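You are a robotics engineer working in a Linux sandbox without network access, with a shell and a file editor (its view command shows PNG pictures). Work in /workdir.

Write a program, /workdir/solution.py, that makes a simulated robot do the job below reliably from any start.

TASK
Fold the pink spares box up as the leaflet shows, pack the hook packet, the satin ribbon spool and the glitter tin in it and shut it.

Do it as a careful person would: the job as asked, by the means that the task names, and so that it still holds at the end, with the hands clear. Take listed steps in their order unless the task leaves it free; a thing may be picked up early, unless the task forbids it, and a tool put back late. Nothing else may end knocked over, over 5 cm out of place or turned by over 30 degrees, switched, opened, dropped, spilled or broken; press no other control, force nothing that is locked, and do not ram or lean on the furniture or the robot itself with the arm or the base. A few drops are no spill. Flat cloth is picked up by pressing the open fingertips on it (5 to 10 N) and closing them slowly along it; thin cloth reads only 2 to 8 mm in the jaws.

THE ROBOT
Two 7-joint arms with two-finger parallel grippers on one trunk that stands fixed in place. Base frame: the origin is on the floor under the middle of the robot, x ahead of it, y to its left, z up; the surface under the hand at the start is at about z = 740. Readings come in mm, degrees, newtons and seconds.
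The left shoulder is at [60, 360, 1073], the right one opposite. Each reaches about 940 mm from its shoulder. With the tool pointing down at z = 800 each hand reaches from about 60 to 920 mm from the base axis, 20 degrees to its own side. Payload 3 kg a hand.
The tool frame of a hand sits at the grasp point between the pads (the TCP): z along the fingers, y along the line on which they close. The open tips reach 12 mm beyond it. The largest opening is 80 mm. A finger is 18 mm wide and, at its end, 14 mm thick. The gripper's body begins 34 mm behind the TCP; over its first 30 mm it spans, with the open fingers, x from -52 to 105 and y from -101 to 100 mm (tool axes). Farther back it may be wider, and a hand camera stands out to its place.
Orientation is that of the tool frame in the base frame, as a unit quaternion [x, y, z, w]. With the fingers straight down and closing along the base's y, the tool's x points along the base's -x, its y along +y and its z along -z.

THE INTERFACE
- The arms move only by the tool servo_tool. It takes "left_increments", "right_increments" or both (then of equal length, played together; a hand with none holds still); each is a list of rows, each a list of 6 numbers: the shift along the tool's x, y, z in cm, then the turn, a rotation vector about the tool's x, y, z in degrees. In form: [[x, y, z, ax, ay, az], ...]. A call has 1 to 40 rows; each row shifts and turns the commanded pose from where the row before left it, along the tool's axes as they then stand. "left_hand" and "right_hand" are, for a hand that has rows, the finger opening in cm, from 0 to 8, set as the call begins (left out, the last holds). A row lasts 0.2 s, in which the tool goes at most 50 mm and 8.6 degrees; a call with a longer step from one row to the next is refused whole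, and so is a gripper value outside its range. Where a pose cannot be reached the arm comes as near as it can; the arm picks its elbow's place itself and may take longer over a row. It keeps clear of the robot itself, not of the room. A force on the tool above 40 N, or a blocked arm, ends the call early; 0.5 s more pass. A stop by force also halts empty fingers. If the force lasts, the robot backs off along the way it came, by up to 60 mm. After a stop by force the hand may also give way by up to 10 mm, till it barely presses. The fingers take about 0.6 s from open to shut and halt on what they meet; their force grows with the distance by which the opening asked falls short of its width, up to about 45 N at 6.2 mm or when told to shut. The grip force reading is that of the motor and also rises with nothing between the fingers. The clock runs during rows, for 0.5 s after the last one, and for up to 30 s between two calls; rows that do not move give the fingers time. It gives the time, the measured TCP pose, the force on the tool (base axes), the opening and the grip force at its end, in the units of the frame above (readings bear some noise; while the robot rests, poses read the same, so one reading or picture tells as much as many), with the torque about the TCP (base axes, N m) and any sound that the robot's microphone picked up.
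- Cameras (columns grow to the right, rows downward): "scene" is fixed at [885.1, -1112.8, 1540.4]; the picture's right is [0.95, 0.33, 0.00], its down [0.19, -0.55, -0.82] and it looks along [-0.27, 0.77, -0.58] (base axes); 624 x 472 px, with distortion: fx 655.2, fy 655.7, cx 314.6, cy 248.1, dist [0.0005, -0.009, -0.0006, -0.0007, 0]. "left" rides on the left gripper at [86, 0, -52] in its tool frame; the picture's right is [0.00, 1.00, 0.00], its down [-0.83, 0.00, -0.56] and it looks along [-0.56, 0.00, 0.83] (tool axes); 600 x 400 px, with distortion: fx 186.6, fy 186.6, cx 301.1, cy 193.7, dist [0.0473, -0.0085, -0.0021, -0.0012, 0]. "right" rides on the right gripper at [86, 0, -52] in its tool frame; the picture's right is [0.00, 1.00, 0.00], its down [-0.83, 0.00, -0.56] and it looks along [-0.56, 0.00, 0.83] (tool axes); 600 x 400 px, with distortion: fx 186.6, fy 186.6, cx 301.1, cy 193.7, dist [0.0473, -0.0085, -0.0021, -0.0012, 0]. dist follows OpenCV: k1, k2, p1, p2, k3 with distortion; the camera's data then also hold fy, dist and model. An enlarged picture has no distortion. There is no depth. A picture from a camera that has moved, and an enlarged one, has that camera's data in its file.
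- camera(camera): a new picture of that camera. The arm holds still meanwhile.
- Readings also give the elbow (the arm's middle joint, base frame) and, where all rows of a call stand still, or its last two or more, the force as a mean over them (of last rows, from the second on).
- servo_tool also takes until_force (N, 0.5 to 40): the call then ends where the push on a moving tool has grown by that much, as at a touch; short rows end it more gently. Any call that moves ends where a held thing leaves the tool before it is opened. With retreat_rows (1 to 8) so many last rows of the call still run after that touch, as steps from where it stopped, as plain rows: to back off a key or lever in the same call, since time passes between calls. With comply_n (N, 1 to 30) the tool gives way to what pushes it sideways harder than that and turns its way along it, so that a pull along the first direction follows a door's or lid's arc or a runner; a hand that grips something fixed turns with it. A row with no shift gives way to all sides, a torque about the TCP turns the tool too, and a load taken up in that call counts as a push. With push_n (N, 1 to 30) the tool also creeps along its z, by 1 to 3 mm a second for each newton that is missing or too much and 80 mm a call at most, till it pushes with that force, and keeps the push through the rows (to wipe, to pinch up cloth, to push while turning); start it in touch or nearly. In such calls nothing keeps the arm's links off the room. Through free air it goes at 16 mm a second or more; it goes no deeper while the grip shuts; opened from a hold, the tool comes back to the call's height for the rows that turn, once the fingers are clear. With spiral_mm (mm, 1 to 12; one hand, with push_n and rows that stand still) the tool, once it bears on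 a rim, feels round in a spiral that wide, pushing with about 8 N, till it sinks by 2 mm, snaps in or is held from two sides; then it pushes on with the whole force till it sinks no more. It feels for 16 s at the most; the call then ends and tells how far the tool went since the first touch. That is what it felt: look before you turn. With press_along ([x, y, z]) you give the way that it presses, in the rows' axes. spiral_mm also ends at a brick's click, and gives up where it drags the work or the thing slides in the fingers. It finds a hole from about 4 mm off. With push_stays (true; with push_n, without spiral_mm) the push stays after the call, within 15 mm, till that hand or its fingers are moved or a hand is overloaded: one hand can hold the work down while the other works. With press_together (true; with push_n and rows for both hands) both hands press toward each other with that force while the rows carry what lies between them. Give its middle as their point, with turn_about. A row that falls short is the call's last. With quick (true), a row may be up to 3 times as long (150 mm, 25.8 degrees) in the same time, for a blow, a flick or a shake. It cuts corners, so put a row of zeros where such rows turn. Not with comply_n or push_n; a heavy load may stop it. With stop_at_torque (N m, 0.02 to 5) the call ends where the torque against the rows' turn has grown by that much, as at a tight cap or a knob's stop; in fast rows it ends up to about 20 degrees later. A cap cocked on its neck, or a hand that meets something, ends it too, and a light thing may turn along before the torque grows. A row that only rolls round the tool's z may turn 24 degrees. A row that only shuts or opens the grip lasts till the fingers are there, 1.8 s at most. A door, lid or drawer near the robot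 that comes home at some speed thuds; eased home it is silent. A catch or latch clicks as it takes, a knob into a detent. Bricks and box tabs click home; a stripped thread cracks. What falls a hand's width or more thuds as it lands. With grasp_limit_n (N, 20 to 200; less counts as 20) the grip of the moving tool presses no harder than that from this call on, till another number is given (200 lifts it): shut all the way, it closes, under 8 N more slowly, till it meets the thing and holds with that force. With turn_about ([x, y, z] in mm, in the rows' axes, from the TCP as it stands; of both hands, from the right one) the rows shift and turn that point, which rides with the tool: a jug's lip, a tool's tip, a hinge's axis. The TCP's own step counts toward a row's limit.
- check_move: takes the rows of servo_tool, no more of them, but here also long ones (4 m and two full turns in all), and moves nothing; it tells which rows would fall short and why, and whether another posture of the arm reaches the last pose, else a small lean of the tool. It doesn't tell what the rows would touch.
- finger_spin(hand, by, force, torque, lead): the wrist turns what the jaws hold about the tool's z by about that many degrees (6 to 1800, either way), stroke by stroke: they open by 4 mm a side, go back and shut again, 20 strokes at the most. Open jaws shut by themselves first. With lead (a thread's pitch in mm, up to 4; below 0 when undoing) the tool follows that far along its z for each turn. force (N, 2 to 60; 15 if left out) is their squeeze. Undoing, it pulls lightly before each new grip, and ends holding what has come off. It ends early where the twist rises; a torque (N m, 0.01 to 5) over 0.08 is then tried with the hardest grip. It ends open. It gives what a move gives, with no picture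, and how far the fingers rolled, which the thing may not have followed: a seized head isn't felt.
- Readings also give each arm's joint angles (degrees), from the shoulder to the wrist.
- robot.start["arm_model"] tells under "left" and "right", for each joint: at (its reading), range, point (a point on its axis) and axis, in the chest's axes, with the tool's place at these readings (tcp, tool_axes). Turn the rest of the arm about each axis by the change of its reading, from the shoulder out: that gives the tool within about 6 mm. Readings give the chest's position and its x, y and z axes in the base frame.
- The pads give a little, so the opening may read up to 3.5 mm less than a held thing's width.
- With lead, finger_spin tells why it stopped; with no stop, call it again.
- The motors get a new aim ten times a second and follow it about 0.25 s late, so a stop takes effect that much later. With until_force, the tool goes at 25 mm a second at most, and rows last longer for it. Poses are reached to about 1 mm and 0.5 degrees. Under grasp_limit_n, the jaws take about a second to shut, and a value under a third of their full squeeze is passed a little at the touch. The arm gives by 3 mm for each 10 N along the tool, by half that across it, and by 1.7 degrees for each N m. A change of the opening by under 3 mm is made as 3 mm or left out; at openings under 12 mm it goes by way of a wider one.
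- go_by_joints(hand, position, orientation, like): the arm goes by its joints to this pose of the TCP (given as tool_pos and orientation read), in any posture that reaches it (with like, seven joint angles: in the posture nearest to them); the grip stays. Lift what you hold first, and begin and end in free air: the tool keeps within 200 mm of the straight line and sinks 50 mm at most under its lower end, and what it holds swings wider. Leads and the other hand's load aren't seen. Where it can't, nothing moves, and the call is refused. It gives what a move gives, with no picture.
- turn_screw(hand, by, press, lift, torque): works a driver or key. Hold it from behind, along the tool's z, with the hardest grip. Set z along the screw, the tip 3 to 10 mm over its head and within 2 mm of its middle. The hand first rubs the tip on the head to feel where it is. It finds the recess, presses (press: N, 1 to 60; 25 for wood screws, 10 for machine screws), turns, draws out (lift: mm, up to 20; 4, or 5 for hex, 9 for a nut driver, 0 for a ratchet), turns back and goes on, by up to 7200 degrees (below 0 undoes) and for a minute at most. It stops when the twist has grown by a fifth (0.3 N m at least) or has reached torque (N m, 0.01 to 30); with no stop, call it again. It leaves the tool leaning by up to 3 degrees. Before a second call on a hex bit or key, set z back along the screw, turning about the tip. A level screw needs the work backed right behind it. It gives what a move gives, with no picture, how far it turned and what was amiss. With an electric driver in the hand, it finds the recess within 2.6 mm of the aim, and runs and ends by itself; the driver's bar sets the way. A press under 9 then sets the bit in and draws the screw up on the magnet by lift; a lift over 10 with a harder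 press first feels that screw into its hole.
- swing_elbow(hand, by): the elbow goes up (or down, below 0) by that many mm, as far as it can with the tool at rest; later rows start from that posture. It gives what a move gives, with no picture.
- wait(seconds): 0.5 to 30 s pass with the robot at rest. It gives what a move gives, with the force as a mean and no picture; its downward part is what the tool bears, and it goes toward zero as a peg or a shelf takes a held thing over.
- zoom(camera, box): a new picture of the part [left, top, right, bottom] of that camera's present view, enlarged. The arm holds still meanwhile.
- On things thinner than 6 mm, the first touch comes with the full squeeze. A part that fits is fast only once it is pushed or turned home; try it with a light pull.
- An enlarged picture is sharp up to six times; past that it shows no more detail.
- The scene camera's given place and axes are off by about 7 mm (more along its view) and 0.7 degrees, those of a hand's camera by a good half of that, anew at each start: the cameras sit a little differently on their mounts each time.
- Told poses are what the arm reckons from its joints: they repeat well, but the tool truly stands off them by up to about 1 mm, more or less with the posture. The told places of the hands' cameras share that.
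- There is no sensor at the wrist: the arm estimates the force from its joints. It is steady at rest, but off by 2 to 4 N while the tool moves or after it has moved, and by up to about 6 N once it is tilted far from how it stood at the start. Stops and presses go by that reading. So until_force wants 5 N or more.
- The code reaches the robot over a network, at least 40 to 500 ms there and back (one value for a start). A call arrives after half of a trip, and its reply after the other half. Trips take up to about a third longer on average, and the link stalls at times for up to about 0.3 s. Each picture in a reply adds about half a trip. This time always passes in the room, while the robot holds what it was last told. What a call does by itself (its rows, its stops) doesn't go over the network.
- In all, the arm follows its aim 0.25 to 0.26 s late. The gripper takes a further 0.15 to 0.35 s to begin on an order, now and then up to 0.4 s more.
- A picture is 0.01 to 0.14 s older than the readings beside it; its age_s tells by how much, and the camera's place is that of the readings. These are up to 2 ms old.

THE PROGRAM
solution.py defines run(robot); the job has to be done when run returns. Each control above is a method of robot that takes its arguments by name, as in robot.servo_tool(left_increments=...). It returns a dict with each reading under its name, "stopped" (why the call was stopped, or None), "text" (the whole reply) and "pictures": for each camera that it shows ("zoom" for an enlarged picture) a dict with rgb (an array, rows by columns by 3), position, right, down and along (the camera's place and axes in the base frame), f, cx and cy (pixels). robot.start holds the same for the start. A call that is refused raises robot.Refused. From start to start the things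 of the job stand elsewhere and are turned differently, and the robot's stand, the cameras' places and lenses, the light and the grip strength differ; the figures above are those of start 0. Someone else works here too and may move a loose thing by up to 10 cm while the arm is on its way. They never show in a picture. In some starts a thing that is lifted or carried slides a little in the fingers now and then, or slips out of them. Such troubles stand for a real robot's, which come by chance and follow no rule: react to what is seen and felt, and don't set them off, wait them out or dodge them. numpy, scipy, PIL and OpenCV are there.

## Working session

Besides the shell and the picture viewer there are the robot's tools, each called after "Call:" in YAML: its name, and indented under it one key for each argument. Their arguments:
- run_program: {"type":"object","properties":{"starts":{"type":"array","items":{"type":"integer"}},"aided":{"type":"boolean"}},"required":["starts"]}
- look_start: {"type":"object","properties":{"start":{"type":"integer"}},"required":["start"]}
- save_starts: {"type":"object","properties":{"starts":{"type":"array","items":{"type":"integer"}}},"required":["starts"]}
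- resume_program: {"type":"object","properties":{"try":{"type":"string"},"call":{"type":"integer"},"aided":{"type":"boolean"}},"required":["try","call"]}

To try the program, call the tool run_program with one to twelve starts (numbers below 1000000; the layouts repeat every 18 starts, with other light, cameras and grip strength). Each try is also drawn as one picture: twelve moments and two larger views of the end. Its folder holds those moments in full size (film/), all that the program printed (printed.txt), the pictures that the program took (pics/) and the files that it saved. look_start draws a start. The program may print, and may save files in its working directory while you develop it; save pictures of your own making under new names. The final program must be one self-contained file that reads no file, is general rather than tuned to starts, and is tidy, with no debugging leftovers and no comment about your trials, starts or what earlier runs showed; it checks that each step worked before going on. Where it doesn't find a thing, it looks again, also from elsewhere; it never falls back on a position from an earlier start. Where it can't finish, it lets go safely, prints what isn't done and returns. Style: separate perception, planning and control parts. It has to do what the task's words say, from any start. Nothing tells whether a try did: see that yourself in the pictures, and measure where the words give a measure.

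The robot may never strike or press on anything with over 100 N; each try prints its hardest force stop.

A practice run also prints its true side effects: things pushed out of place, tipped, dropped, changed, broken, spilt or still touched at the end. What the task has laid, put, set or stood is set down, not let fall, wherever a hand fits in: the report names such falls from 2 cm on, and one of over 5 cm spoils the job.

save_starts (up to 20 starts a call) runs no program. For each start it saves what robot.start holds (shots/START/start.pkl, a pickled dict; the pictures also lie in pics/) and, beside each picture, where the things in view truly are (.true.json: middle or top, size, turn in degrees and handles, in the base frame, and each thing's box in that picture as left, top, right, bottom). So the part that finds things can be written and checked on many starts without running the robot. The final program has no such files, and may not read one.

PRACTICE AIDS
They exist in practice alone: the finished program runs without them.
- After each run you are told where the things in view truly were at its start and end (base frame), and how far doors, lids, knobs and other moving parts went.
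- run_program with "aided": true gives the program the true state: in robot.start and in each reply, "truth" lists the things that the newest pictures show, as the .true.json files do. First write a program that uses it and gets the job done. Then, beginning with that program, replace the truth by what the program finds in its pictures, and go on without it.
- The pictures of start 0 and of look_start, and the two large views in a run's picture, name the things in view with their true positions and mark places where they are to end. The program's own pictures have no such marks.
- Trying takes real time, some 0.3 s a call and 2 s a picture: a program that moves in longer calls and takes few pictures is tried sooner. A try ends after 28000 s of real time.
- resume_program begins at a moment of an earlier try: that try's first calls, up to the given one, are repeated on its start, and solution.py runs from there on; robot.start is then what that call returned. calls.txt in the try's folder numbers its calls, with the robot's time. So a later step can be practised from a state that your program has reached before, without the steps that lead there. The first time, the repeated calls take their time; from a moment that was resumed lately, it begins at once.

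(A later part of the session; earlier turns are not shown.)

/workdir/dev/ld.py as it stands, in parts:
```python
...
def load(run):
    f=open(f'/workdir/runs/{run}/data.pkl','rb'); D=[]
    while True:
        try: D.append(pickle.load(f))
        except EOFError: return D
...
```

Call:
run_program:
  starts: [110,111,112,113,114,115,116,117,118,119]

```text
start 110: the program ran to its end; ended at 1121 s after 541 calls; force stops 1, the hardest at 40 N; side effects: none; picture: runs/075_start110/film.png
truly, at the start (base frame, mm): pink spares box middle [530.0, -121.0, 741.0], turned -152.0 degrees; hook packet middle [796.0, -201.0, 749.0], turned -86.0 degrees; pink spares box inside top [531.0, -122.0, 743.0], turned -152.0 degrees; satin ribbon spool middle [617.0, 54.0, 749.0], turned -31.0 degrees; glitter tin middle [904.0, -161.0, 749.0], turned -31.0 degrees; pink spares box right lid wing middle [525.0, -329.0, 741.0], turned to 0.0 degrees (shut 90.0, open 0.0); pink spares box right back ear middle [474.0, -254.0, 741.0], turned to 0.0 degrees (shut 90.0, open 0.0); pink spares box right side middle [431.0, -172.0, 741.0], turned to -0.0 degrees (shut 90.0, open 0.0); pink spares box lid middle [613.0, -279.0, 741.0], turned to -0.0 degrees (shut 90.0, open 0.0); pink spares box back wall middle [573.0, -202.0, 741.0], turned to -0.0 degrees (shut 90.0, open 0.0); box leaflet middle [795.0, 101.0, 873.0], turned -45.0 degrees; pink spares box lid flap middle [651.0, -353.0, 741.0], turned to 0.0 degrees (shut 90.0, open 0.0); pink spares box left front ear middle [587.0, 13.0, 741.0], turned to -0.0 degrees (shut 90.0, open 0.0); pink spares box inner wall middle [461.0, 12.0, 741.0], turned to -0.0 degrees (shut 90.0, open 0.0);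 pink spares box wall top middle [474.0, -13.0, 741.0], turned to -0.0 degrees (shut 90.0, open 0.0); pink spares box front wall middle [488.0, -39.0, 741.0], turned to -0.0 degrees (shut 90.0, open 0.0)
truly, at the end (base frame, mm): pink spares box middle [537.0, -68.0, 741.0], turned -157.0 degrees; pink spares box right lid wing middle [463.0, -104.0, 773.0], turned to 89.5 degrees (shut 90.0, open 0.0); pink spares box right side middle [457.0, -102.0, 767.0], turned to 89.4 degrees (shut 90.0, open 0.0); pink spares box back wall middle [564.0, -130.0, 767.0], turned to 87.5 degrees (shut 90.0, open 0.0); pink spares box lid middle [540.0, -75.0, 792.0], turned to 92.6 degrees (shut 90.0, open 0.0); pink spares box left back ear middle [616.0, -103.0, 767.0], turned to 89.4 degrees (shut 90.0, open 0.0); pink spares box wall top middle [512.0, -10.0, 793.0], turned to 86.9 degrees (shut 90.0, open 0.0); pink spares box lid flap middle [515.0, -17.0, 771.0], turned to 87.1 degrees (shut 90.0, open 0.0); pink spares box inner wall middle [513.0, -13.0, 768.0], turned to 92.3 degrees (shut 90.0, open 0.0); pink spares box front wall middle [511.0, -7.0, 767.0], turned to 89.4 degrees (shut 90.0, open 0.0); pink spares box left lid wing middle [614.0, -40.0, 773.0], turned to 91.3 degrees (shut 90.0, open 0.0); orange reel cap middle [700.0, -439.0, 749.0], turned 45.0 degrees
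truly, parts that move: pink spares box right lid wing turns from 90 (shut) to 0 (open) degrees: 0 at the start, 0 to 154.1 on the way, 89.5 at the end; pink spares box right back ear turns from 90 (shut) to 0 (open) degrees: 0 at the start, -56.8 to 146.1 on the way, 89.4 at the end; pink spares box right side turns from 90 (shut) to 0 (open) degrees: -0 at the start, -0.1 to 156.8 on the way, 89.4 at the end; pink spares box lid turns from 90 (shut) to 0 (open) degrees: -0 at the start, -0.3 to 92.6 on the way, 92.6 at the end; pink spares box back wall turns from 90 (shut) to 0 (open) degrees: -0 at the start, -4.7 to 87.5 on the way, 87.5 at the end; pink spares box lid flap turns from 90 (shut) to 0 (open) degrees: 0 at the start, 0 to 103.3 on the way, 87.1 at the end; pink spares box left front ear turns from 90 (shut) to 0 (open) degrees: -0 at the start, -55.4 to 146.9 on the way, 89.6 at the end; pink spares box inner wall turns from 90 (shut) to 0 (open) degrees: -0 at the start, -0 to 135.8 on the way, 92.3 at the end

start 111: the program ran to its end; ended at 1139 s after 547 calls; force stops 3, the hardest at 40 N; side effects: none; picture: runs/075_start111/film.png
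truly, at the start (base frame, mm): pink spares box middle [546.0, -200.0, 741.0], turned 51.0 degrees; hook packet middle [607.0, -2.0, 749.0], turned 135.0 degrees; pink spares box inside top [545.0, -199.0, 743.0], turned 51.0 degrees; satin ribbon spool middle [805.0, -209.0, 749.0], turned -39.0 degrees; glitter tin middle [714.0, -92.0, 749.0], turned 47.0 degrees; pink spares box left front ear middle [549.0, -346.0, 741.0], turned to -0.0 degrees (shut 90.0, open 0.0); orange reel cap middle [665.0, -474.0, 749.0], turned 45.0 degrees; pink spares box left side middle [476.0, -288.0, 741.0], turned to -0.0 degrees (shut 90.0, open 0.0); pink spares box right lid wing middle [467.0, -8.0, 741.0], turned to 0.0 degrees (shut 90.0, open 0.0); teal bobbin middle [707.0, -431.0, 746.0], turned 45.0 degrees; pink spares box lid flap middle [342.0, -37.0, 741.0], turned to 0.0 degrees (shut 90.0, open 0.0); pink spares box lid middle [406.0, -88.0, 741.0], turned to -0.0 degrees (shut 90.0, open 0.0); pink spares box wall top middle [641.0, -276.0, 741.0], turned to -0.0 degrees (shut 90.0, open 0.0); pink spares box inner wall middle [663.0, -294.0, 741.0], turned to -0.0 degrees (shut 90.0, open 0.0); pink spares box front wall middle [618.0, -258.0, 741.0], turned to -0.0 degrees (shut 90.0, open 0.0); pink spares box left back ear middle [405.0, -231.0, 741.0], turned to 0.0 degrees (shut 90.0, open 0.0)
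truly, at the end (base frame, mm): pink spares box middle [540.0, -200.0, 741.0], turned 50.0 degrees; pink spares box inside top [539.0, -198.0, 743.0], turned 50.0 degrees; pink spares box left lid wing middle [483.0, -259.0, 773.0], turned to 89.8 degrees (shut 90.0, open 0.0); pink spares box left side middle [484.0, -266.0, 767.0], turned to 89.3 degrees (shut 90.0, open 0.0); pink spares box lid middle [535.0, -195.0, 792.0], turned to 92.6 degrees (shut 90.0, open 0.0); pink spares box wall top middle [588.0, -241.0, 793.0], turned to 85.2 degrees (shut 90.0, open 0.0); pink spares box lid flap middle [582.0, -235.0, 771.0], turned to 87.1 degrees (shut 90.0, open 0.0); pink spares box back wall middle [488.0, -156.0, 767.0], turned to 87.5 degrees (shut 90.0, open 0.0); pink spares box inner wall middle [585.0, -238.0, 768.0], turned to 94.0 degrees (shut 90.0, open 0.0); pink spares box front wall middle [591.0, -243.0, 767.0], turned to 89.4 degrees (shut 90.0, open 0.0); pink spares box right back ear middle [530.0, -114.0, 767.0], turned to 89.5 degrees (shut 90.0, open 0.0); pink spares box right front ear middle [626.0, -197.0, 767.0], turned to 89.6 degrees (shut 90.0, open 0.0); pink spares box right lid wing middle [590.0, -135.0, 773.0], turned to 90.3 degrees (shut 90.0, open 0.0); pink spares box right side middle [596.0, -133.0, 767.0], turned to 89.3 degrees (shut 90.0, open 0.0); orange reel cap middle [665.0, -474.0, 749.0], turned 45.0 degrees
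truly, parts that move: pink spares box left front ear turns from 90 (shut) to 0 (open) degrees: -0 at the start, -55.6 to 145.8 on the way, 89.6 at the end; pink spares box left side turns from 90 (shut) to 0 (open) degrees: -0 at the start, -0 to 156.3 on the way, 89.3 at the end; pink spares box right lid wing turns from 90 (shut) to 0 (open) degrees: 0 at the start, 0 to 156.1 on the way, 90.3 at the end; pink spares box lid flap turns from 90 (shut) to 0 (open) degrees: 0 at the start, 0 to 103.7 on the way, 87.1 at the end; pink spares box lid turns from 90 (shut) to 0 (open) degrees: -0 at the start, -0.1 to 92.6 on the way, 92.6 at the end; pink spares box wall top turns from 90 (shut) to 0 (open) degrees: -0 at the start, -0.2 to 92.8 on the way, 85.2 at the end; pink spares box inner wall turns from 90 (shut) to 0 (open) degrees: -0 at the start, -0 to 136.7 on the way, 94 at the end; pink spares box front wall turns from 90 (shut) to 0 (open) degrees: -0 at the start, -0.1 to 90.6 on the way, 89.4 at the end

start 112: the program ran to its end; ended at 1173 s after 630 calls; force stops 1, the hardest at 40 N; side effects: none; picture: runs/075_start112/film.png
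truly, at the start (base frame, mm): pink spares box middle [534.0, -218.0, 741.0], turned 30.0 degrees; hook packet middle [748.0, -220.0, 749.0], turned -76.0 degrees; pink spares box inside top [533.0, -217.0, 743.0], turned 30.0 degrees; satin ribbon spool middle [588.0, -6.0, 749.0], turned 125.0 degrees; glitter tin middle [697.0, -106.0, 749.0], turned -21.0 degrees; pink spares box left front ear middle [484.0, -355.0, 741.0], turned to -0.0 degrees (shut 90.0, open 0.0); pink spares box right lid wing middle [529.0, -10.0, 741.0], turned to 0.0 degrees (shut 90.0, open 0.0); pink spares box inner wall middle [609.0, -347.0, 741.0], turned to -0.0 degrees (shut 90.0, open 0.0); pink spares box wall top middle [595.0, -323.0, 741.0], turned to -0.0 degrees (shut 90.0, open 0.0); pink spares box front wall middle [580.0, -298.0, 741.0], turned to -0.0 degrees (shut 90.0, open 0.0); pink spares box left side middle [437.0, -275.0, 741.0], turned to -0.0 degrees (shut 90.0, open 0.0); pink spares box lid flap middle [402.0, 8.0, 741.0], turned to -0.0 degrees (shut 90.0, open 0.0); box leaflet middle [795.0, 31.0, 873.0], turned -45.0 degrees; orange reel cap middle [700.0, -509.0, 749.0], turned 45.0 degrees; pink spares box lid middle [444.0, -63.0, 741.0], turned to -0.0 degrees (shut 90.0, open 0.0); pink spares box right back ear middle [584.0, -82.0, 741.0], turned to 0.0 degrees (shut 90.0, open 0.0)
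truly, at the end (base frame, mm): pink spares box middle [502.0, -166.0, 741.0], turned 49.0 degrees; pink spares box left lid wing middle [445.0, -225.0, 774.0], turned to 89.6 degrees (shut 90.0, open 0.0); pink spares box left side middle [445.0, -231.0, 767.0], turned to 89.2 degrees (shut 90.0, open 0.0); pink spares box wall top middle [550.0, -208.0, 793.0], turned to 87.0 degrees (shut 90.0, open 0.0); pink spares box lid middle [497.0, -161.0, 793.0], turned to 92.3 degrees (shut 90.0, open 0.0); pink spares box lid flap middle [543.0, -203.0, 772.0], turned to 87.4 degrees (shut 90.0, open 0.0); pink spares box inner wall middle [547.0, -206.0, 768.0], turned to 92.2 degrees (shut 90.0, open 0.0); pink spares box front wall middle [552.0, -210.0, 767.0], turned to 89.4 degrees (shut 90.0, open 0.0); pink spares box back wall middle [451.0, -121.0, 767.0], turned to 87.5 degrees (shut 90.0, open 0.0); pink spares box right front ear middle [588.0, -165.0, 767.0], turned to 89.6 degrees (shut 90.0, open 0.0); pink spares box right lid wing middle [553.0, -102.0, 774.0], turned to 90.3 degrees (shut 90.0, open 0.0); pink spares box right side middle [559.0, -101.0, 767.0], turned to 89.2 degrees (shut 90.0, open 0.0)
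truly, parts that move: pink spares box left front ear turns from 90 (shut) to 0 (open) degrees: -0 at the start, -55.2 to 146.9 on the way, 89.6 at the end; pink spares box right lid wing turns from 90 (shut) to 0 (open) degrees: 0 at the start, 0 to 156.5 on the way, 90.3 at the end; pink spares box inner wall turns from 90 (shut) to 0 (open) degrees: -0 at the start, -0 to 138.4 on the way, 92.2 at the end; pink spares box wall top turns from 90 (shut) to 0 (open) degrees: -0 at the start, -0.7 to 91.5 on the way, 87 at the end; pink spares box front wall turns from 90 (shut) to 0 (open) degrees: -0 at the start, -0.2 to 90.5 on the way, 89.4 at the end; pink spares box left side turns from 90 (shut) to 0 (open) degrees: -0 at the start, -0 to 156.1 on the way, 89.2 at the end; pink spares box lid flap turns from 90 (shut) to 0 (open) degrees: -0 at the start, -0 to 107.2 on the way, 87.4 at the end; pink spares box lid turns from 90 (shut) to 0 (open) degrees: -0 at the start, -0.2 to 92.3 on the way, 92.3 at the end

start 113: the program ran to its end; ended at 1304 s after 593 calls; force stops 0; side effects: none; picture: runs/075_start113/film.png
truly, at the start (base frame, mm): pink spares box middle [528.0, 190.0, 741.0], turned 77.0 degrees; hook packet middle [822.0, 362.0, 749.0], turned 4.0 degrees; pink spares box inside top [527.0, 191.0, 743.0], turned 77.0 degrees; satin ribbon spool middle [581.0, 377.0, 749.0], turned 13.0 degrees; glitter tin middle [690.0, 328.0, 749.0], turned -58.0 degrees; pink spares box left front ear middle [594.0, 61.0, 741.0], turned to -0.0 degrees (shut 90.0, open 0.0); pink spares box right lid wing middle [372.0, 328.0, 741.0], turned to 0.0 degrees (shut 90.0, open 0.0); pink spares box inner wall middle [674.0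, 158.0, 741.0], turned to -0.0 degrees (shut 90.0, open 0.0); pink spares box wall top middle [646.0, 164.0, 741.0], turned to -0.0 degrees (shut 90.0, open 0.0); box leaflet middle [590.0, 534.0, 873.0], turned 0.0 degrees; pink spares box front wall middle [618.0, 170.0, 741.0], turned to -0.0 degrees (shut 90.0, open 0.0); pink spares box left side middle [504.0, 81.0, 741.0], turned to -0.0 degrees (shut 90.0, open 0.0); pink spares box right back ear middle [463.0, 320.0, 741.0], turned to 0.0 degrees (shut 90.0, open 0.0); pink spares box lid flap middle [273.0, 247.0, 741.0], turned to -0.0 degrees (shut 90.0, open 0.0); pink spares box lid middle [353.0, 229.0, 741.0], turned to -0.0 degrees (shut 90.0, open 0.0); orange reel cap middle [905.0, 85.0, 749.0], turned 90.0 degrees
truly, at the end (base frame, mm): pink spares box inside top [600.0, 177.0, 743.0], turned 54.0 degrees; pink spares box back wall middle [547.0, 215.0, 767.0], turned to 87.5 degrees (shut 90.0, open 0.0); pink spares box lid middle [596.0, 180.0, 792.0], turned to 93.2 degrees (shut 90.0, open 0.0); pink spares box left back ear middle [516.0, 166.0, 767.0], turned to 89.5 degrees (shut 90.0, open 0.0); box leaflet middle [590.0, 535.0, 873.0], turned 0.0 degrees; pink spares box right lid wing middle [646.0, 245.0, 773.0], turned to 89.4 degrees (shut 90.0, open 0.0); pink spares box left lid wing middle [550.0, 112.0, 773.0], turned to 89.2 degrees (shut 90.0, open 0.0); pink spares box right side middle [652.0, 247.0, 767.0], turned to 89.4 degrees (shut 90.0, open 0.0); pink spares box left side middle [551.0, 105.0, 767.0], turned to 89.4 degrees (shut 90.0, open 0.0); pink spares box wall top middle [653.0, 139.0, 793.0], turned to 86.0 degrees (shut 90.0, open 0.0); pink spares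 box lid flap middle [647.0, 144.0, 770.0], turned to 86.6 degrees (shut 90.0, open 0.0); pink spares box inner wall middle [650.0, 141.0, 768.0], turned to 93.2 degrees (shut 90.0, open 0.0); pink spares box front wall middle [656.0, 137.0, 767.0], turned to 89.4 degrees (shut 90.0, open 0.0)
truly, parts that move: pink spares box left front ear turns from 90 (shut) to 0 (open) degrees: -0 at the start, -55.2 to 147.4 on the way, 89.6 at the end; pink spares box right lid wing turns from 90 (shut) to 0 (open) degrees: 0 at the start, 0 to 154.5 on the way, 89.4 at the end; pink spares box inner wall turns from 90 (shut) to 0 (open) degrees: -0 at the start, -0 to 135.7 on the way, 93.2 at the end; pink spares box wall top turns from 90 (shut) to 0 (open) degrees: -0 at the start, -0.4 to 90.7 on the way, 86 at the end; pink spares box front wall turns from 90 (shut) to 0 (open) degrees: -0 at the start, -0.1 to 90.5 on the way, 89.4 at the end; pink spares box left side turns from 90 (shut) to 0 (open) degrees: -0 at the start, -0 to 156.3 on the way, 89.4 at the end; pink spares box right back ear turns from 90 (shut) to 0 (open) degrees: 0 at the start, -57.5 to 142 on the way, 89.5 at the end; pink spares box lid flap turns from 90 (shut) to 0 (open) degrees: -0 at the start, -0 to 100.9 on the way, 86.6 at the end

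start 114: the program ran to its end; ended at 1124 s after 609 calls; force stops 3, the hardest at 40 N; side effects: none; picture: runs/075_start114/film.png
truly, at the start (base frame, mm): pink spares box middle [585.0, -196.0, 741.0], turned 70.0 degrees; hook packet middle [818.0, -153.0, 749.0], turned -144.0 degrees; pink spares box inside top [583.0, -195.0, 743.0], turned 70.0 degrees; satin ribbon spool middle [575.0, 57.0, 749.0], turned -163.0 degrees; glitter tin middle [711.0, -16.0, 749.0], turned 64.0 degrees; pink spares box left side middle [546.0, -301.0, 741.0], turned to -0.0 degrees (shut 90.0, open 0.0); pink spares box left back ear middle [460.0, -269.0, 741.0], turned to 0.0 degrees (shut 90.0, open 0.0); pink spares box back wall middle [499.0, -164.0, 741.0], turned to -0.0 degrees (shut 90.0, open 0.0); pink spares box left front ear middle [633.0, -333.0, 741.0], turned to -0.0 degrees (shut 90.0, open 0.0); pink spares box left lid wing middle [379.0, -227.0, 741.0], turned to 0.0 degrees (shut 90.0, open 0.0); pink spares box front wall middle [672.0, -228.0, 741.0], turned to -0.0 degrees (shut 90.0, open 0.0); pink spares box lid middle [417.0, -133.0, 741.0], turned to -0.0 degrees (shut 90.0, open 0.0); pink spares box wall top middle [699.0, -238.0, 741.0], turned to -0.0 degrees (shut 90.0, open 0.0); box leaflet middle [810.0, 82.0, 873.0], turned -45.0 degrees; pink spares box inner wall middle [725.0, -248.0, 741.0], turned to -0.0 degrees (shut 90.0, open 0.0); orange reel cap middle [700.0, -439.0, 749.0], turned 45.0 degrees
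truly, at the end (base frame, mm): pink spares box middle [593.0, -166.0, 741.0], turned 66.0 degrees; pink spares box inside top [591.0, -165.0, 743.0], turned 66.0 degrees; pink spares box left lid wing middle [555.0, -239.0, 773.0], turned to 89.0 degrees (shut 90.0, open 0.0); pink spares box left side middle [557.0, -245.0, 767.0], turned to 89.4 degrees (shut 90.0, open 0.0); pink spares box lid middle [586.0, -163.0, 792.0], turned to 93.1 degrees (shut 90.0, open 0.0); pink spares box back wall middle [531.0, -138.0, 767.0], turned to 87.5 degrees (shut 90.0, open 0.0); pink spares box wall top middle [651.0, -192.0, 793.0], turned to 87.1 degrees (shut 90.0, open 0.0); pink spares box lid flap middle [643.0, -188.0, 770.0], turned to 86.6 degrees (shut 90.0, open 0.0); pink spares box inner wall middle [647.0, -190.0, 768.0], turned to 92.1 degrees (shut 90.0, open 0.0); pink spares box front wall middle [654.0, -193.0, 767.0], turned to 89.4 degrees (shut 90.0, open 0.0); pink spares box right back ear middle [559.0, -86.0, 767.0], turned to 89.5 degrees (shut 90.0, open 0.0); pink spares box right lid wing middle [623.0, -89.0, 773.0], turned to 89.4 degrees (shut 90.0, open 0.0); pink spares box right front ear middle [674.0, -139.0, 767.0], turned to 89.6 degrees (shut 90.0, open 0.0); pink spares box right side middle [628.0, -86.0, 767.0], turned to 89.4 degrees (shut 90.0, open 0.0); orange reel cap middle [700.0, -439.0, 749.0], turned 45.0 degrees
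truly, parts that move: pink spares box left side turns from 90 (shut) to 0 (open) degrees: -0 at the start, -0 to 156.5 on the way, 89.4 at the end; pink spares box left back ear turns from 90 (shut) to 0 (open) degrees: 0 at the start, -64 to 145.6 on the way, 89.5 at the end; pink spares box back wall turns from 90 (shut) to 0 (open) degrees: -0 at the start, -4.7 to 87.7 on the way, 87.5 at the end; pink spares box left front ear turns from 90 (shut) to 0 (open) degrees: -0 at the start, -55.9 to 147 on the way, 89.6 at the end; pink spares box left lid wing turns from 90 (shut) to 0 (open) degrees: 0 at the start, 0 to 154.6 on the way, 89 at the end; pink spares box front wall turns from 90 (shut) to 0 (open) degrees: -0 at the start, -0.1 to 90.7 on the way, 89.4 at the end; pink spares box lid turns from 90 (shut) to 0 (open) degrees: -0 at the start, -0.7 to 93.1 on the way, 93.1 at the end; pink spares box wall top turns from 90 (shut) to 0 (open) degrees: -0 at the start, -0.6 to 93.2 on the way, 87.1 at the end

start 115: the program ran to its end; ended at 1186 s after 618 calls; force stops 2, the hardest at 40 N; side effects: none; picture: runs/075_start115/film.png
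truly, at the start (base frame, mm): pink spares box middle [673.0, -58.0, 741.0], turned 69.0 degrees; hook packet middle [886.0, -188.0, 749.0], turned -133.0 degrees; pink spares box inside top [671.0, -58.0, 743.0], turned 69.0 degrees; satin ribbon spool middle [686.0, 176.0, 749.0], turned 22.0 degrees; glitter tin middle [856.0, 55.0, 749.0], turned -77.0 degrees; pink spares box left back ear middle [547.0, -130.0, 741.0], turned to 0.0 degrees (shut 90.0, open 0.0); pink spares box left lid wing middle [467.0, -87.0, 741.0], turned to 0.0 degrees (shut 90.0, open 0.0); pink spares box left side middle [633.0, -163.0, 741.0], turned to -0.0 degrees (shut 90.0, open 0.0); pink spares box right lid wing middle [539.0, 102.0, 741.0], turned to 0.0 degrees (shut 90.0, open 0.0); pink spares box right back ear middle [628.0, 79.0, 741.0], turned to 0.0 degrees (shut 90.0, open 0.0); pink spares box left front ear middle [719.0, -196.0, 741.0], turned to -0.0 degrees (shut 90.0, open 0.0); pink spares box back wall middle [587.0, -25.0, 741.0], turned to -0.0 degrees (shut 90.0, open 0.0); pink spares box lid middle [506.0, 6.0, 741.0], turned to 0.0 degrees (shut 90.0, open 0.0); pink spares box lid flap middle [429.0, 36.0, 741.0], turned to 0.0 degrees (shut 90.0, open 0.0); pink spares box right side middle [714.0, 46.0, 741.0], turned to -0.0 degrees (shut 90.0, open 0.0); pink spares box front wall middle [759.0, -92.0, 741.0], turned to -0.0 degrees (shut 90.0, open 0.0)
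truly, at the end (base frame, mm): pink spares box middle [685.0, -56.0, 741.0], turned 67.0 degrees; pink spares box inside top [683.0, -55.0, 743.0], turned 67.0 degrees; pink spares box left lid wing middle [649.0, -130.0, 773.0], turned to 89.2 degrees (shut 90.0, open 0.0); pink spares box left side middle [651.0, -136.0, 767.0], turned to 89.3 degrees (shut 90.0, open 0.0)
truly, parts that move: pink spares box left back ear turns from 90 (shut) to 0 (open) degrees: 0 at the start, -63 to 145.7 on the way, 89.5 at the end; pink spares box left lid wing turns from 90 (shut) to 0 (open) degrees: 0 at the start, 0 to 154.2 on the way, 89.2 at the end; pink spares box left side turns from 90 (shut) to 0 (open) degrees: -0 at the start, -0.1 to 156.2 on the way, 89.3 at the end; pink spares box right lid wing turns from 90 (shut) to 0 (open) degrees: 0 at the start, 0 to 154.9 on the way, 90.5 at the end; pink spares box right back ear turns from 90 (shut) to 0 (open) degrees: 0 at the start, -55.8 to 146.5 on the way, 85.4 at the end; pink spares box left front ear turns from 90 (shut) to 0 (open) degrees: -0 at the start, -55.4 to 147.2 on the way, 89.6 at the end; pink spares box back wall turns from 90 (shut) to 0 (open) degrees: -0 at the start, -3.2 to 90.5 on the way, 87.5 at the end; pink spares box lid turns from 90 (shut) to 0 (open) degrees: 0 at the start, -0.3 to 92.8 on the way, 92.8 at the end

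start 116: the program ran to its end; ended at 1156 s after 593 calls; force stops 2, the hardest at 40 N; side effects: none; picture: runs/075_start116/film.png
truly, at the start (base frame, mm): pink spares box middle [607.0, -263.0, 741.0], turned 60.0 degrees; hook packet middle [849.0, -236.0, 749.0], turned -31.0 degrees; pink spares box inside top [605.0, -262.0, 743.0], turned 60.0 degrees; satin ribbon spool middle [697.0, -89.0, 749.0], turned 65.0 degrees; glitter tin middle [767.0, -152.0, 749.0], turned -45.0 degrees; pink spares box left back ear middle [471.0, -313.0, 741.0], turned to 0.0 degrees (shut 90.0, open 0.0); pink spares box left side middle [550.0, -360.0, 741.0], turned to -0.0 degrees (shut 90.0, open 0.0); pink spares box left lid wing middle [398.0, -258.0, 741.0], turned to 0.0 degrees (shut 90.0, open 0.0); pink spares box right lid wing middle [501.0, -84.0, 741.0], turned to 0.0 degrees (shut 90.0, open 0.0); pink spares box left front ear middle [630.0, -407.0, 741.0], turned to -0.0 degrees (shut 90.0, open 0.0); pink spares box back wall middle [527.0, -216.0, 741.0], turned to -0.0 degrees (shut 90.0, open 0.0); pink spares box lid middle [452.0, -172.0, 741.0], turned to -0.0 degrees (shut 90.0, open 0.0); pink spares box right back ear middle [584.0, -120.0, 741.0], turned to 0.0 degrees (shut 90.0, open 0.0); pink spares box lid flap middle [381.0, -131.0, 741.0], turned to 0.0 degrees (shut 90.0, open 0.0); pink spares box front wall middle [686.0, -310.0, 741.0], turned to -0.0 degrees (shut 90.0, open 0.0); pink spares box wall top middle [711.0, -325.0, 741.0], turned to -0.0 degrees (shut 90.0, open 0.0)
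truly, at the end (base frame, mm): pink spares box middle [551.0, -204.0, 741.0], turned 56.0 degrees; pink spares box inside top [550.0, -203.0, 743.0], turned 56.0 degrees; pink spares box left lid wing middle [502.0, -270.0, 773.0], turned to 89.2 degrees (shut 90.0, open 0.0); pink spares box left side middle [503.0, -276.0, 767.0], turned to 89.3 degrees (shut 90.0, open 0.0); pink spares box lid middle [545.0, -200.0, 792.0], turned to 92.6 degrees (shut 90.0, open 0.0); pink spares box wall top middle [604.0, -239.0, 793.0], turned to 88.7 degrees (shut 90.0, open 0.0); pink spares box back wall middle [495.0, -166.0, 767.0], turned to 87.5 degrees (shut 90.0, open 0.0); pink spares box lid flap middle [597.0, -234.0, 771.0], turned to 87.1 degrees (shut 90.0, open 0.0); pink spares box inner wall middle [601.0, -237.0, 768.0], turned to 90.5 degrees (shut 90.0, open 0.0); pink spares box front wall middle [607.0, -241.0, 767.0], turned to 89.4 degrees (shut 90.0, open 0.0); pink spares box right back ear middle [531.0, -120.0, 767.0], turned to 89.4 degrees (shut 90.0, open 0.0); pink spares box right lid wing middle [593.0, -133.0, 773.0], turned to 89.1 degrees (shut 90.0, open 0.0); pink spares box right front ear middle [636.0, -191.0, 767.0], turned to 89.6 degrees (shut 90.0, open 0.0); pink spares box right side middle [599.0, -131.0, 767.0], turned to 89.3 degrees (shut 90.0, open 0.0)
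truly, parts that move: pink spares box left back ear turns from 90 (shut) to 0 (open) degrees: 0 at the start, -57.3 to 145.7 on the way, 89.4 at the end; pink spares box left side turns from 90 (shut) to 0 (open) degrees: -0 at the start, -0 to 156.1 on the way, 89.3 at the end; pink spares box left lid wing turns from 90 (shut) to 0 (open) degrees: 0 at the start, 0 to 154.4 on the way, 89.2 at the end; pink spares box right lid wing turns from 90 (shut) to 0 (open) degrees: 0 at the start, 0 to 154.4 on the way, 89.1 at the end; pink spares box left front ear turns from 90 (shut) to 0 (open) degrees: -0 at the start, -57.1 to 147.1 on the way, 89.6 at the end; pink spares box back wall turns from 90 (shut) to 0 (open) degrees: -0 at the start, -3.5 to 87.5 on the way, 87.5 at the end; pink spares box lid turns from 90 (shut) to 0 (open) degrees: -0 at the start, -0.5 to 92.6 on the way, 92.6 at the end; pink spares box right back ear turns from 90 (shut) to 0 (open) degrees: 0 at the start, -54.1 to 141.8 on the way, 89.4 at the end

start 117: the program ran to its end; ended at 1110 s after 565 calls; force stops 3, the hardest at 40 N; side effects: none; picture: runs/075_start117/film.png
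truly, at the start (base frame, mm): pink spares box middle [591.0, -153.0, 741.0], turned 17.0 degrees; hook packet middle [757.0, -5.0, 749.0], turned -58.0 degrees; pink spares box inside top [590.0, -151.0, 743.0], turned 17.0 degrees; satin ribbon spool middle [854.0, -124.0, 749.0], turned 97.0 degrees; glitter tin middle [707.0, 52.0, 749.0], turned 39.0 degrees; pink spares box left front ear middle [511.0, -274.0, 741.0], turned to -0.0 degrees (shut 90.0, open 0.0); pink spares box inner wall middle [635.0, -295.0, 741.0], turned to -0.0 degrees (shut 90.0, open 0.0); pink spares box wall top middle [627.0, -268.0, 741.0], turned to -0.0 degrees (shut 90.0, open 0.0); pink spares box front wall middle [618.0, -241.0, 741.0], turned to -0.0 degrees (shut 90.0, open 0.0); pink spares box left side middle [484.0, -186.0, 741.0], turned to -0.0 degrees (shut 90.0, open 0.0); pink spares box right front ear middle [725.0, -208.0, 741.0], turned to -0.0 degrees (shut 90.0, open 0.0); pink spares box right lid wing middle [633.0, 51.0, 741.0], turned to 0.0 degrees (shut 90.0, open 0.0); pink spares box lid flap middle [513.0, 97.0, 741.0], turned to -0.0 degrees (shut 90.0, open 0.0); pink spares box lid middle [538.0, 19.0, 741.0], turned to -0.0 degrees (shut 90.0, open 0.0); pink spares box right side middle [698.0, -119.0, 741.0], turned to -0.0 degrees (shut 90.0, open 0.0); pink spares box left back ear middle [457.0, -98.0, 741.0], turned to 0.0 degrees (shut 90.0, open 0.0)
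truly, at the end (base frame, mm): pink spares box middle [580.0, -150.0, 741.0], turned 17.0 degrees; pink spares box inside top [580.0, -148.0, 743.0], turned 17.0 degrees; pink spares box left front ear middle [544.0, -227.0, 767.0], turned to 89.6 degrees (shut 90.0, open 0.0); pink spares box left lid wing middle [500.0, -170.0, 775.0], turned to 88.9 degrees (shut 90.0, open 0.0); pink spares box wall top middle [599.0, -210.0, 793.0], turned to 87.9 degrees (shut 90.0, open 0.0); pink spares box left side middle [497.0, -175.0, 767.0], turned to 89.2 degrees (shut 90.0, open 0.0); pink spares box lid middle [578.0, -143.0, 793.0], turned to 91.7 degrees (shut 90.0, open 0.0); pink spares box lid flap middle [596.0, -203.0, 773.0], turned to 87.9 degrees (shut 90.0, open 0.0); pink spares box front wall middle [600.0, -214.0, 767.0], turned to 89.4 degrees (shut 90.0, open 0.0); pink spares box inner wall middle [598.0, -207.0, 768.0], turned to 91.3 degrees (shut 90.0, open 0.0); pink spares box left back ear middle [506.0, -106.0, 767.0], turned to 89.4 degrees (shut 90.0, open 0.0); pink spares box back wall middle [561.0, -85.0, 767.0], turned to 87.4 degrees (shut 90.0, open 0.0); pink spares box right lid wing middle [658.0, -122.0, 775.0], turned to 90.1 degrees (shut 90.0, open 0.0); pink spares box right side middle [664.0, -125.0, 767.0], turned to 89.2 degrees (shut 90.0, open 0.0)
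truly, parts that move: pink spares box left front ear turns from 90 (shut) to 0 (open) degrees: -0 at the start, -55.7 to 146.6 on the way, 89.6 at the end; pink spares box inner wall turns from 90 (shut) to 0 (open) degrees: -0 at the start, -0 to 137.6 on the way, 91.3 at the end; pink spares box wall top turns from 90 (shut) to 0 (open) degrees: -0 at the start, -0 to 92.4 on the way, 87.9 at the end; pink spares box front wall turns from 90 (shut) to 0 (open) degrees: -0 at the start, -0.2 to 90.6 on the way, 89.4 at the end; pink spares box left side turns from 90 (shut) to 0 (open) degrees: -0 at the start, -0 to 156.2 on the way, 89.2 at the end; pink spares box right front ear turns from 90 (shut) to 0 (open) degrees: -0 at the start, -63.9 to 146.8 on the way, 89.6 at the end; pink spares box right lid wing turns from 90 (shut) to 0 (open) degrees: 0 at the start, 0 to 155.9 on the way, 90.1 at the end; pink spares box lid flap turns from 90 (shut) to 0 (open) degrees: -0 at the start, -0 to 106.3 on the way, 87.9 at the end

start 118: the program ran to its end; ended at 1207 s after 591 calls; force stops 1, the hardest at 40 N; side effects: none; picture: runs/075_start118/film.png
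truly, at the start (base frame, mm): pink spares box middle [592.0, -163.0, 741.0], turned 76.0 degrees; hook packet middle [810.0, -267.0, 749.0], turned 3.0 degrees; pink spares box inside top [591.0, -163.0, 743.0], turned 76.0 degrees; satin ribbon spool middle [715.0, -19.0, 749.0], turned 47.0 degrees; glitter tin middle [766.0, -81.0, 749.0], turned -78.0 degrees; pink spares box right lid wing middle [441.0, -20.0, 741.0], turned to 0.0 degrees (shut 90.0, open 0.0); pink spares box right back ear middle [531.0, -32.0, 741.0], turned to 0.0 degrees (shut 90.0, open 0.0); pink spares box right side middle [620.0, -54.0, 741.0], turned to -0.0 degrees (shut 90.0, open 0.0); pink spares box left side middle [565.0, -272.0, 741.0], turned to -0.0 degrees (shut 90.0, open 0.0); pink spares box lid middle [419.0, -119.0, 741.0], turned to -0.0 degrees (shut 90.0, open 0.0); pink spares box back wall middle [503.0, -140.0, 741.0], turned to -0.0 degrees (shut 90.0, open 0.0); pink spares box left front ear middle [654.0, -295.0, 741.0], turned to -0.0 degrees (shut 90.0, open 0.0); pink spares box lid flap middle [339.0, -99.0, 741.0], turned to 0.0 degrees (shut 90.0, open 0.0); pink spares box left back ear middle [476.0, -249.0, 741.0], turned to 0.0 degrees (shut 90.0, open 0.0); pink spares box right front ear middle [710.0, -77.0, 741.0], turned to -0.0 degrees (shut 90.0, open 0.0); orange reel cap middle [771.0, -509.0, 749.0], turned 45.0 degrees
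truly, at the end (base frame, mm): pink spares box middle [601.0, -205.0, 741.0], turned 73.0 degrees; pink spares box left lid wing middle [573.0, -283.0, 774.0], turned to 89.3 degrees (shut 90.0, open 0.0); pink spares box left side middle [576.0, -288.0, 767.0], turned to 89.3 degrees (shut 90.0, open 0.0); pink spares box lid middle [594.0, -203.0, 793.0], turned to 92.4 degrees (shut 90.0, open 0.0); pink spares box back wall middle [536.0, -185.0, 767.0], turned to 87.5 degrees (shut 90.0, open 0.0); pink spares box wall top middle [662.0, -224.0, 793.0], turned to 88.3 degrees (shut 90.0, open 0.0); pink spares box lid flap middle [654.0, -221.0, 772.0], turned to 87.2 degrees (shut 90.0, open 0.0); pink spares box inner wall middle [658.0, -222.0, 768.0], turned to 90.9 degrees (shut 90.0, open 0.0); pink spares box front wall middle [665.0, -225.0, 767.0], turned to 89.4 degrees (shut 90.0, open 0.0); pink spares box right lid wing middle [621.0, -125.0, 774.0], turned to 90.0 degrees (shut 90.0, open 0.0); pink spares box right side middle [626.0, -122.0, 767.0], turned to 89.3 degrees (shut 90.0, open 0.0); pink spares box right front ear middle [678.0, -169.0, 767.0], turned to 89.6 degrees (shut 90.0, open 0.0)
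truly, parts that move: pink spares box right lid wing turns from 90 (shut) to 0 (open) degrees: 0 at the start, 0 to 155.6 on the way, 90 at the end; pink spares box right back ear turns from 90 (shut) to 0 (open) degrees: 0 at the start, -57.2 to 142.6 on the way, 89.4 at the end; pink spares box right side turns from 90 (shut) to 0 (open) degrees: -0 at the start, -0 to 156 on the way, 89.3 at the end; pink spares box left side turns from 90 (shut) to 0 (open) degrees: -0 at the start, -0 to 156.6 on the way, 89.3 at the end; pink spares box lid turns from 90 (shut) to 0 (open) degrees: -0 at the start, -0.2 to 92.4 on the way, 92.4 at the end; pink spares box back wall turns from 90 (shut) to 0 (open) degrees: -0 at the start, -4 to 88.6 on the way, 87.5 at the end; pink spares box left front ear turns from 90 (shut) to 0 (open) degrees: -0 at the start, -56.2 to 145.4 on the way, 89.6 at the end; pink spares box lid flap turns from 90 (shut) to 0 (open) degrees: 0 at the start, 0 to 106.8 on the way, 87.2 at the end

start 119: the program ran to its end; ended at 1104 s after 572 calls; force stops 1, the hardest at 40 N; side effects: none; picture: runs/075_start119/film.png
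truly, at the start (base frame, mm): pink spares box middle [656.0, -163.0, 741.0], turned 38.0 degrees; hook packet middle [830.0, -40.0, 749.0], turned 38.0 degrees; pink spares box inside top [655.0, -161.0, 743.0], turned 38.0 degrees; satin ribbon spool middle [747.0, 46.0, 749.0], turned 81.0 degrees; glitter tin middle [901.0, -94.0, 749.0], turned -113.0 degrees; pink spares box left side middle [568.0, -232.0, 741.0], turned to -0.0 degrees (shut 90.0, open 0.0); pink spares box left front ear middle [626.0, -305.0, 741.0], turned to -0.0 degrees (shut 90.0, open 0.0); pink spares box left back ear middle [511.0, -161.0, 741.0], turned to 0.0 degrees (shut 90.0, open 0.0); pink spares box front wall middle [714.0, -235.0, 741.0], turned to -0.0 degrees (shut 90.0, open 0.0); pink spares box wall top middle [731.0, -258.0, 741.0], turned to -0.0 degrees (shut 90.0, open 0.0); pink spares box inner wall middle [749.0, -280.0, 741.0], turned to -0.0 degrees (shut 90.0, open 0.0); pink spares box back wall middle [599.0, -90.0, 741.0], turned to -0.0 degrees (shut 90.0, open 0.0); orange reel cap middle [771.0, -368.0, 749.0], turned 45.0 degrees; pink spares box left lid wing middle [464.0, -83.0, 741.0], turned to 0.0 degrees (shut 90.0, open 0.0); pink spares box lid flap middle [493.0, 42.0, 741.0], turned to 0.0 degrees (shut 90.0, open 0.0); pink spares box right lid wing middle [622.0, 43.0, 741.0], turned to 0.0 degrees (shut 90.0, open 0.0)
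truly, at the end (base frame, mm): pink spares box inside top [652.0, -95.0, 743.0], turned 35.0 degrees; pink spares box left lid wing middle [583.0, -140.0, 772.0], turned to 88.9 degrees (shut 90.0, open 0.0); pink spares box left side middle [582.0, -146.0, 767.0], turned to 89.7 degrees (shut 90.0, open 0.0); pink spares box left front ear middle [643.0, -181.0, 767.0], turned to 89.6 degrees (shut 90.0, open 0.0); pink spares box left back ear middle [569.0, -78.0, 767.0], turned to 89.4 degrees (shut 90.0, open 0.0); pink spares box wall top middle [690.0, -148.0, 793.0], turned to 86.7 degrees (shut 90.0, open 0.0); pink spares box lid middle [649.0, -91.0, 791.0], turned to 93.6 degrees (shut 90.0, open 0.0); pink spares box lid flap middle [685.0, -141.0, 769.0], turned to 86.2 degrees (shut 90.0, open 0.0); pink spares box inner wall middle [688.0, -145.0, 768.0], turned to 92.5 degrees (shut 90.0, open 0.0); pink spares box front wall middle [692.0, -151.0, 767.0], turned to 89.4 degrees (shut 90.0, open 0.0)
truly, parts that move: pink spares box left side turns from 90 (shut) to 0 (open) degrees: -0 at the start, -0 to 156.2 on the way, 89.7 at the end; pink spares box left front ear turns from 90 (shut) to 0 (open) degrees: -0 at the start, -55.5 to 147 on the way, 89.6 at the end; pink spares box left back ear turns from 90 (shut) to 0 (open) degrees: 0 at the start, -58.8 to 145.7 on the way, 89.4 at the end; pink spares box front wall turns from 90 (shut) to 0 (open) degrees: -0 at the start, -0.1 to 90.6 on the way, 89.4 at the end; pink spares box wall top turns from 90 (shut) to 0 (open) degrees: -0 at the start, -0 to 93.3 on the way, 86.7 at the end; pink spares box inner wall turns from 90 (shut) to 0 (open) degrees: -0 at the start, -0 to 137.9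 on the way, 92.5 at the end; pink spares box back wall turns from 90 (shut) to 0 (open) degrees: -0 at the start, -4.6 to 87.6 on the way, 87.6 at the end; pink spares box left lid wing turns from 90 (shut) to 0 (open) degrees: 0 at the start, 0 to 154 on the way, 88.9 at the end
```

```bash
cd /workdir && for n in 110 111 112 113 114 115 116 117 118 119; do echo "== $n"; cat runs/075_start$n/printed.txt | head -5; done; ls runs/075_start110 runs/075_start110/film; ls runs/075_start110/pics | wc -l; du -sh runs; df -h /workdir | tail -1
```

```text
== 110
== 111
== 112
== 113
== 114
== 115
== 116
== 117
== 118
== 119
runs/075_start110:
calls.txt
film
film.png
pics
printed.txt
solution.py

runs/075_start110/film:
00_0s.png
01_48s.png
02_73s.png
03_130s.png
04_193s.png
05_274s.png
06_342s.png
07_476s.png
08_664s.png
09_864s.png
10_960s.png
11_1121s.png
208
5.2G	runs
/dev/vda        252G  6.8G   75G   9% /
```

View /workdir/runs/075_start115/film.png

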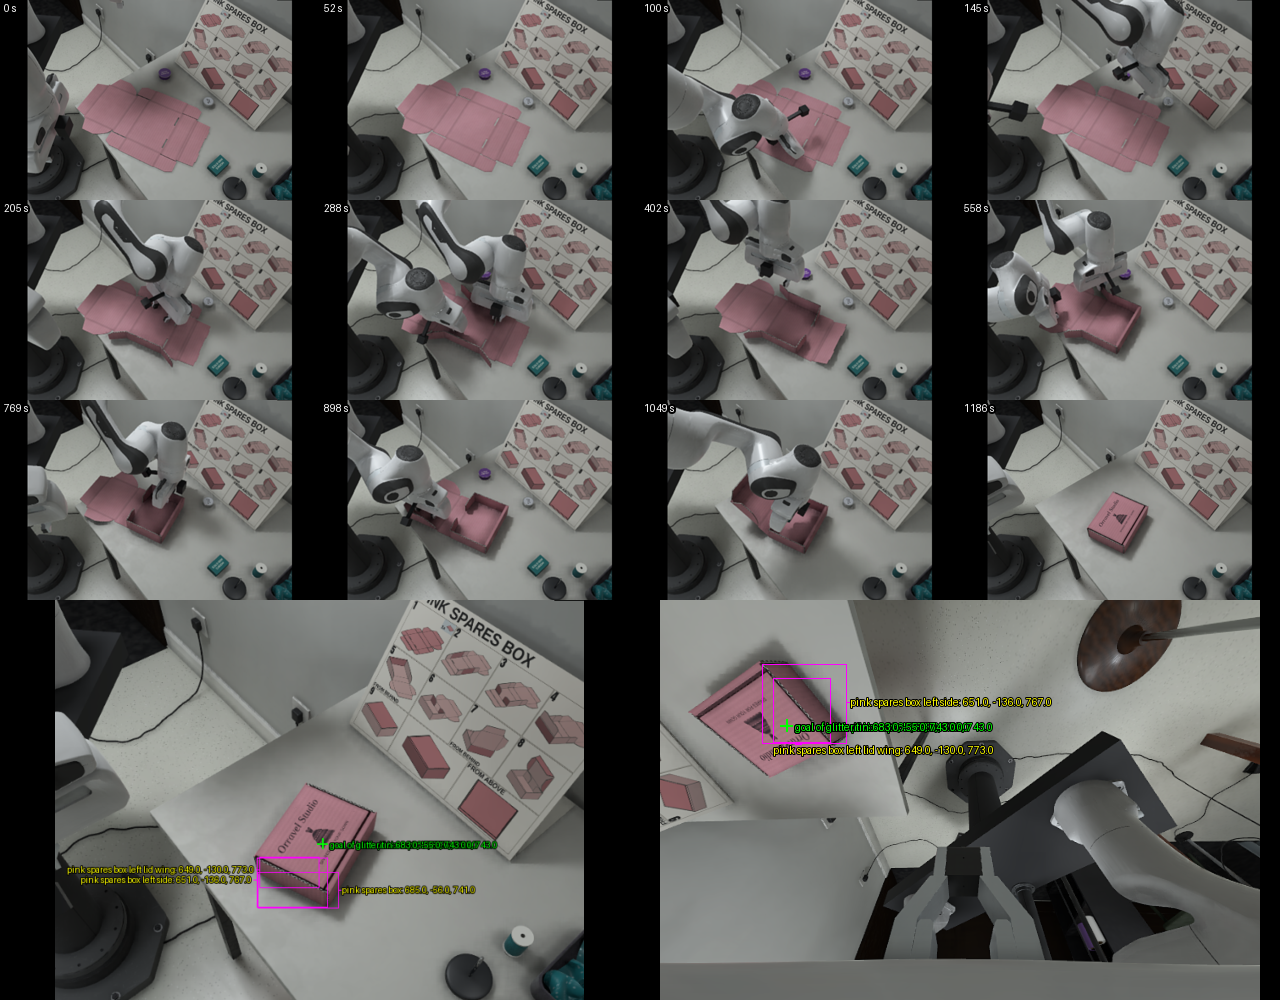

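```bash
cd /workdir && ls runs/075_start115/pics | tail -30 | tr '\n' ' '; echo; grep -n "camera" runs/075_start115/calls.txt | tail -16 | cut -c1-120; tail -5 runs/075_start115/calls.txt | cut -c1-200
```

```text
577_right.json 577_right.png 584_right.json 584_right.png 593_right.json 593_right.png 599_right.json 599_right.png 601_left.json 601_left.png 613_left.json 613_left.png 618_left.json 618_left.png 622_left.json 622_left.png 631_left.json 631_left.png 636_left.json 636_left.png 638_right.json 638_right.png 651_right.json 651_right.png 657_left.json 657_left.png 670_left.json 670_left.png 671_right.json 671_right.png 
523:523 1009.0 s camera
524:524 1009.2 s camera
531:531 1029.8 s camera
540:540 1047.5 s camera
545:545 1053.2 s camera
547:547 1060.7 s camera
559:559 1081.1 s camera
564:564 1086.6 s camera
568:568 1093.3 s camera
576:576 1111.2 s camera
581:581 1116.9 s camera
583:583 1123.5 s camera
594:594 1142.7 s camera
600:600 1154.1 s camera
612:612 1176.9 s camera
613:613 1177.1 s camera
612 1176.9 s camera
613 1177.1 s camera
614 1178.9 s go_by_joints
615 1182.6 s servo_tool
616 1185.6 s servo_tool
```

```bash
cd /workdir && cat runs/075_start115/pics/584_right.json | head -c 900; echo; cat > dev/inside.py <<'EOF'
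"""inside.py RUN start:x:y:yaw ... -> dev/m.png: the latest pictures in which the box's contents show"""
import sys, glob, json, numpy as np, cv2
from PIL import Image, ImageDraw
run = sys.argv[1]
tiles = []
for arg in sys.argv[2:]:
    n, x, y, yaw = arg.split(':'); x, y, yaw = float(x), float(y), np.radians(float(yaw))
    files = sorted(glob.glob(f'/workdir/runs/{run}_start{n}/pics/*.png'), key=lambda f: int(f.split('/')[-1].split('_')[0]))[-24:]
    gx, gy = np.meshgrid(np.arange(-110, 110, 0.75), np.arange(90, -90, -0.75))
    P = np.stack([x + gx*np.cos(yaw) - gy*np.sin(yaw), y + gx*np.sin(yaw) + gy*np.cos(yaw), 0*gx + 761], -1)
    cands = []
    for f in files:
        c = json.load(open(f[:-4] + '.json'))
        d = P - np.array(c['position'])
        z = d @ np.array(c['along'])
        u, v = d @ np.array(c['right']) / z, d @ np.array(c['down']) / z
        k = c.get('dist', [0]*5); r2 = u*u + v*v; s = 1 + k[0]*r2 + k[1]*r2*r2
        im = np.array(Image.open(f).convert('RGB'))
        mu, mv = (c['f']*u*s + c['cx']).astype('f'), (c['f']*v*s + c['cy']).astype('f')
        mu[(z < 5) | (r2 > 4)] = -10
        t = cv2.remap(im, mu, mv, cv2.INTER_CUBIC).astype(float)
        ins = (abs(gx) < 85) & (abs(gy) < 65)
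        teal = ((t[..., 1] > 1.25*t[..., 0] + 4) & ins).sum(); purple = ((t[..., 2] > 1.1*t[..., 0]) & (t[..., 2] > 1.3*t[..., 1] + 4) & ins).sum()
        cands.append((f, t, min(teal, purple)))
    best = max(c[2] for c in cands)
    good = [c for c in cands if c[2] > 0.45*best]
    for f, t, _ in (good[-2:] if len(good) > 1 else good*2):
        im = Image.fromarray(np.clip(255*(t/255)**0.7, 0, 255).astype('uint8')); ImageDraw.Draw(im).text((3, 3), f'{n} {f.split("/")[-1]}', fill=(255, 255, 0)); tiles.append(np.array(im))
while len(tiles) % 4: tiles.append(0*tiles[0])
Image.fromarray(np.vstack([np.hstack(tiles[i:i+4]) for i in range(0, len(tiles), 4)])).save('/workdir/dev/m.png')
EOF
cd dev && python3 inside.py 075 110:537:-68:-157 111:540:-200:50 112:502:-166:49 113:600:177:54 114:593:-166:66 115:685:-56:67 116:551:-204:56 117:580:-150:17 118:601:-205:73 119:652:-95:35
```

```text
{"position": [872.1, -178.0, 940.4], "right": [-0.6671, -0.745, 0.0046], "down": [-0.7449, 0.667, -0.0131], "along": [0.0067, -0.0121, -0.9999], "f": 186.6, "cx": 301.1, "cy": 193.7, "fy": 186.6, "dist": [0.0473, -0.0085, -0.0021, -0.0012, 0], "model": "radial", "age_s": 0.086}
```

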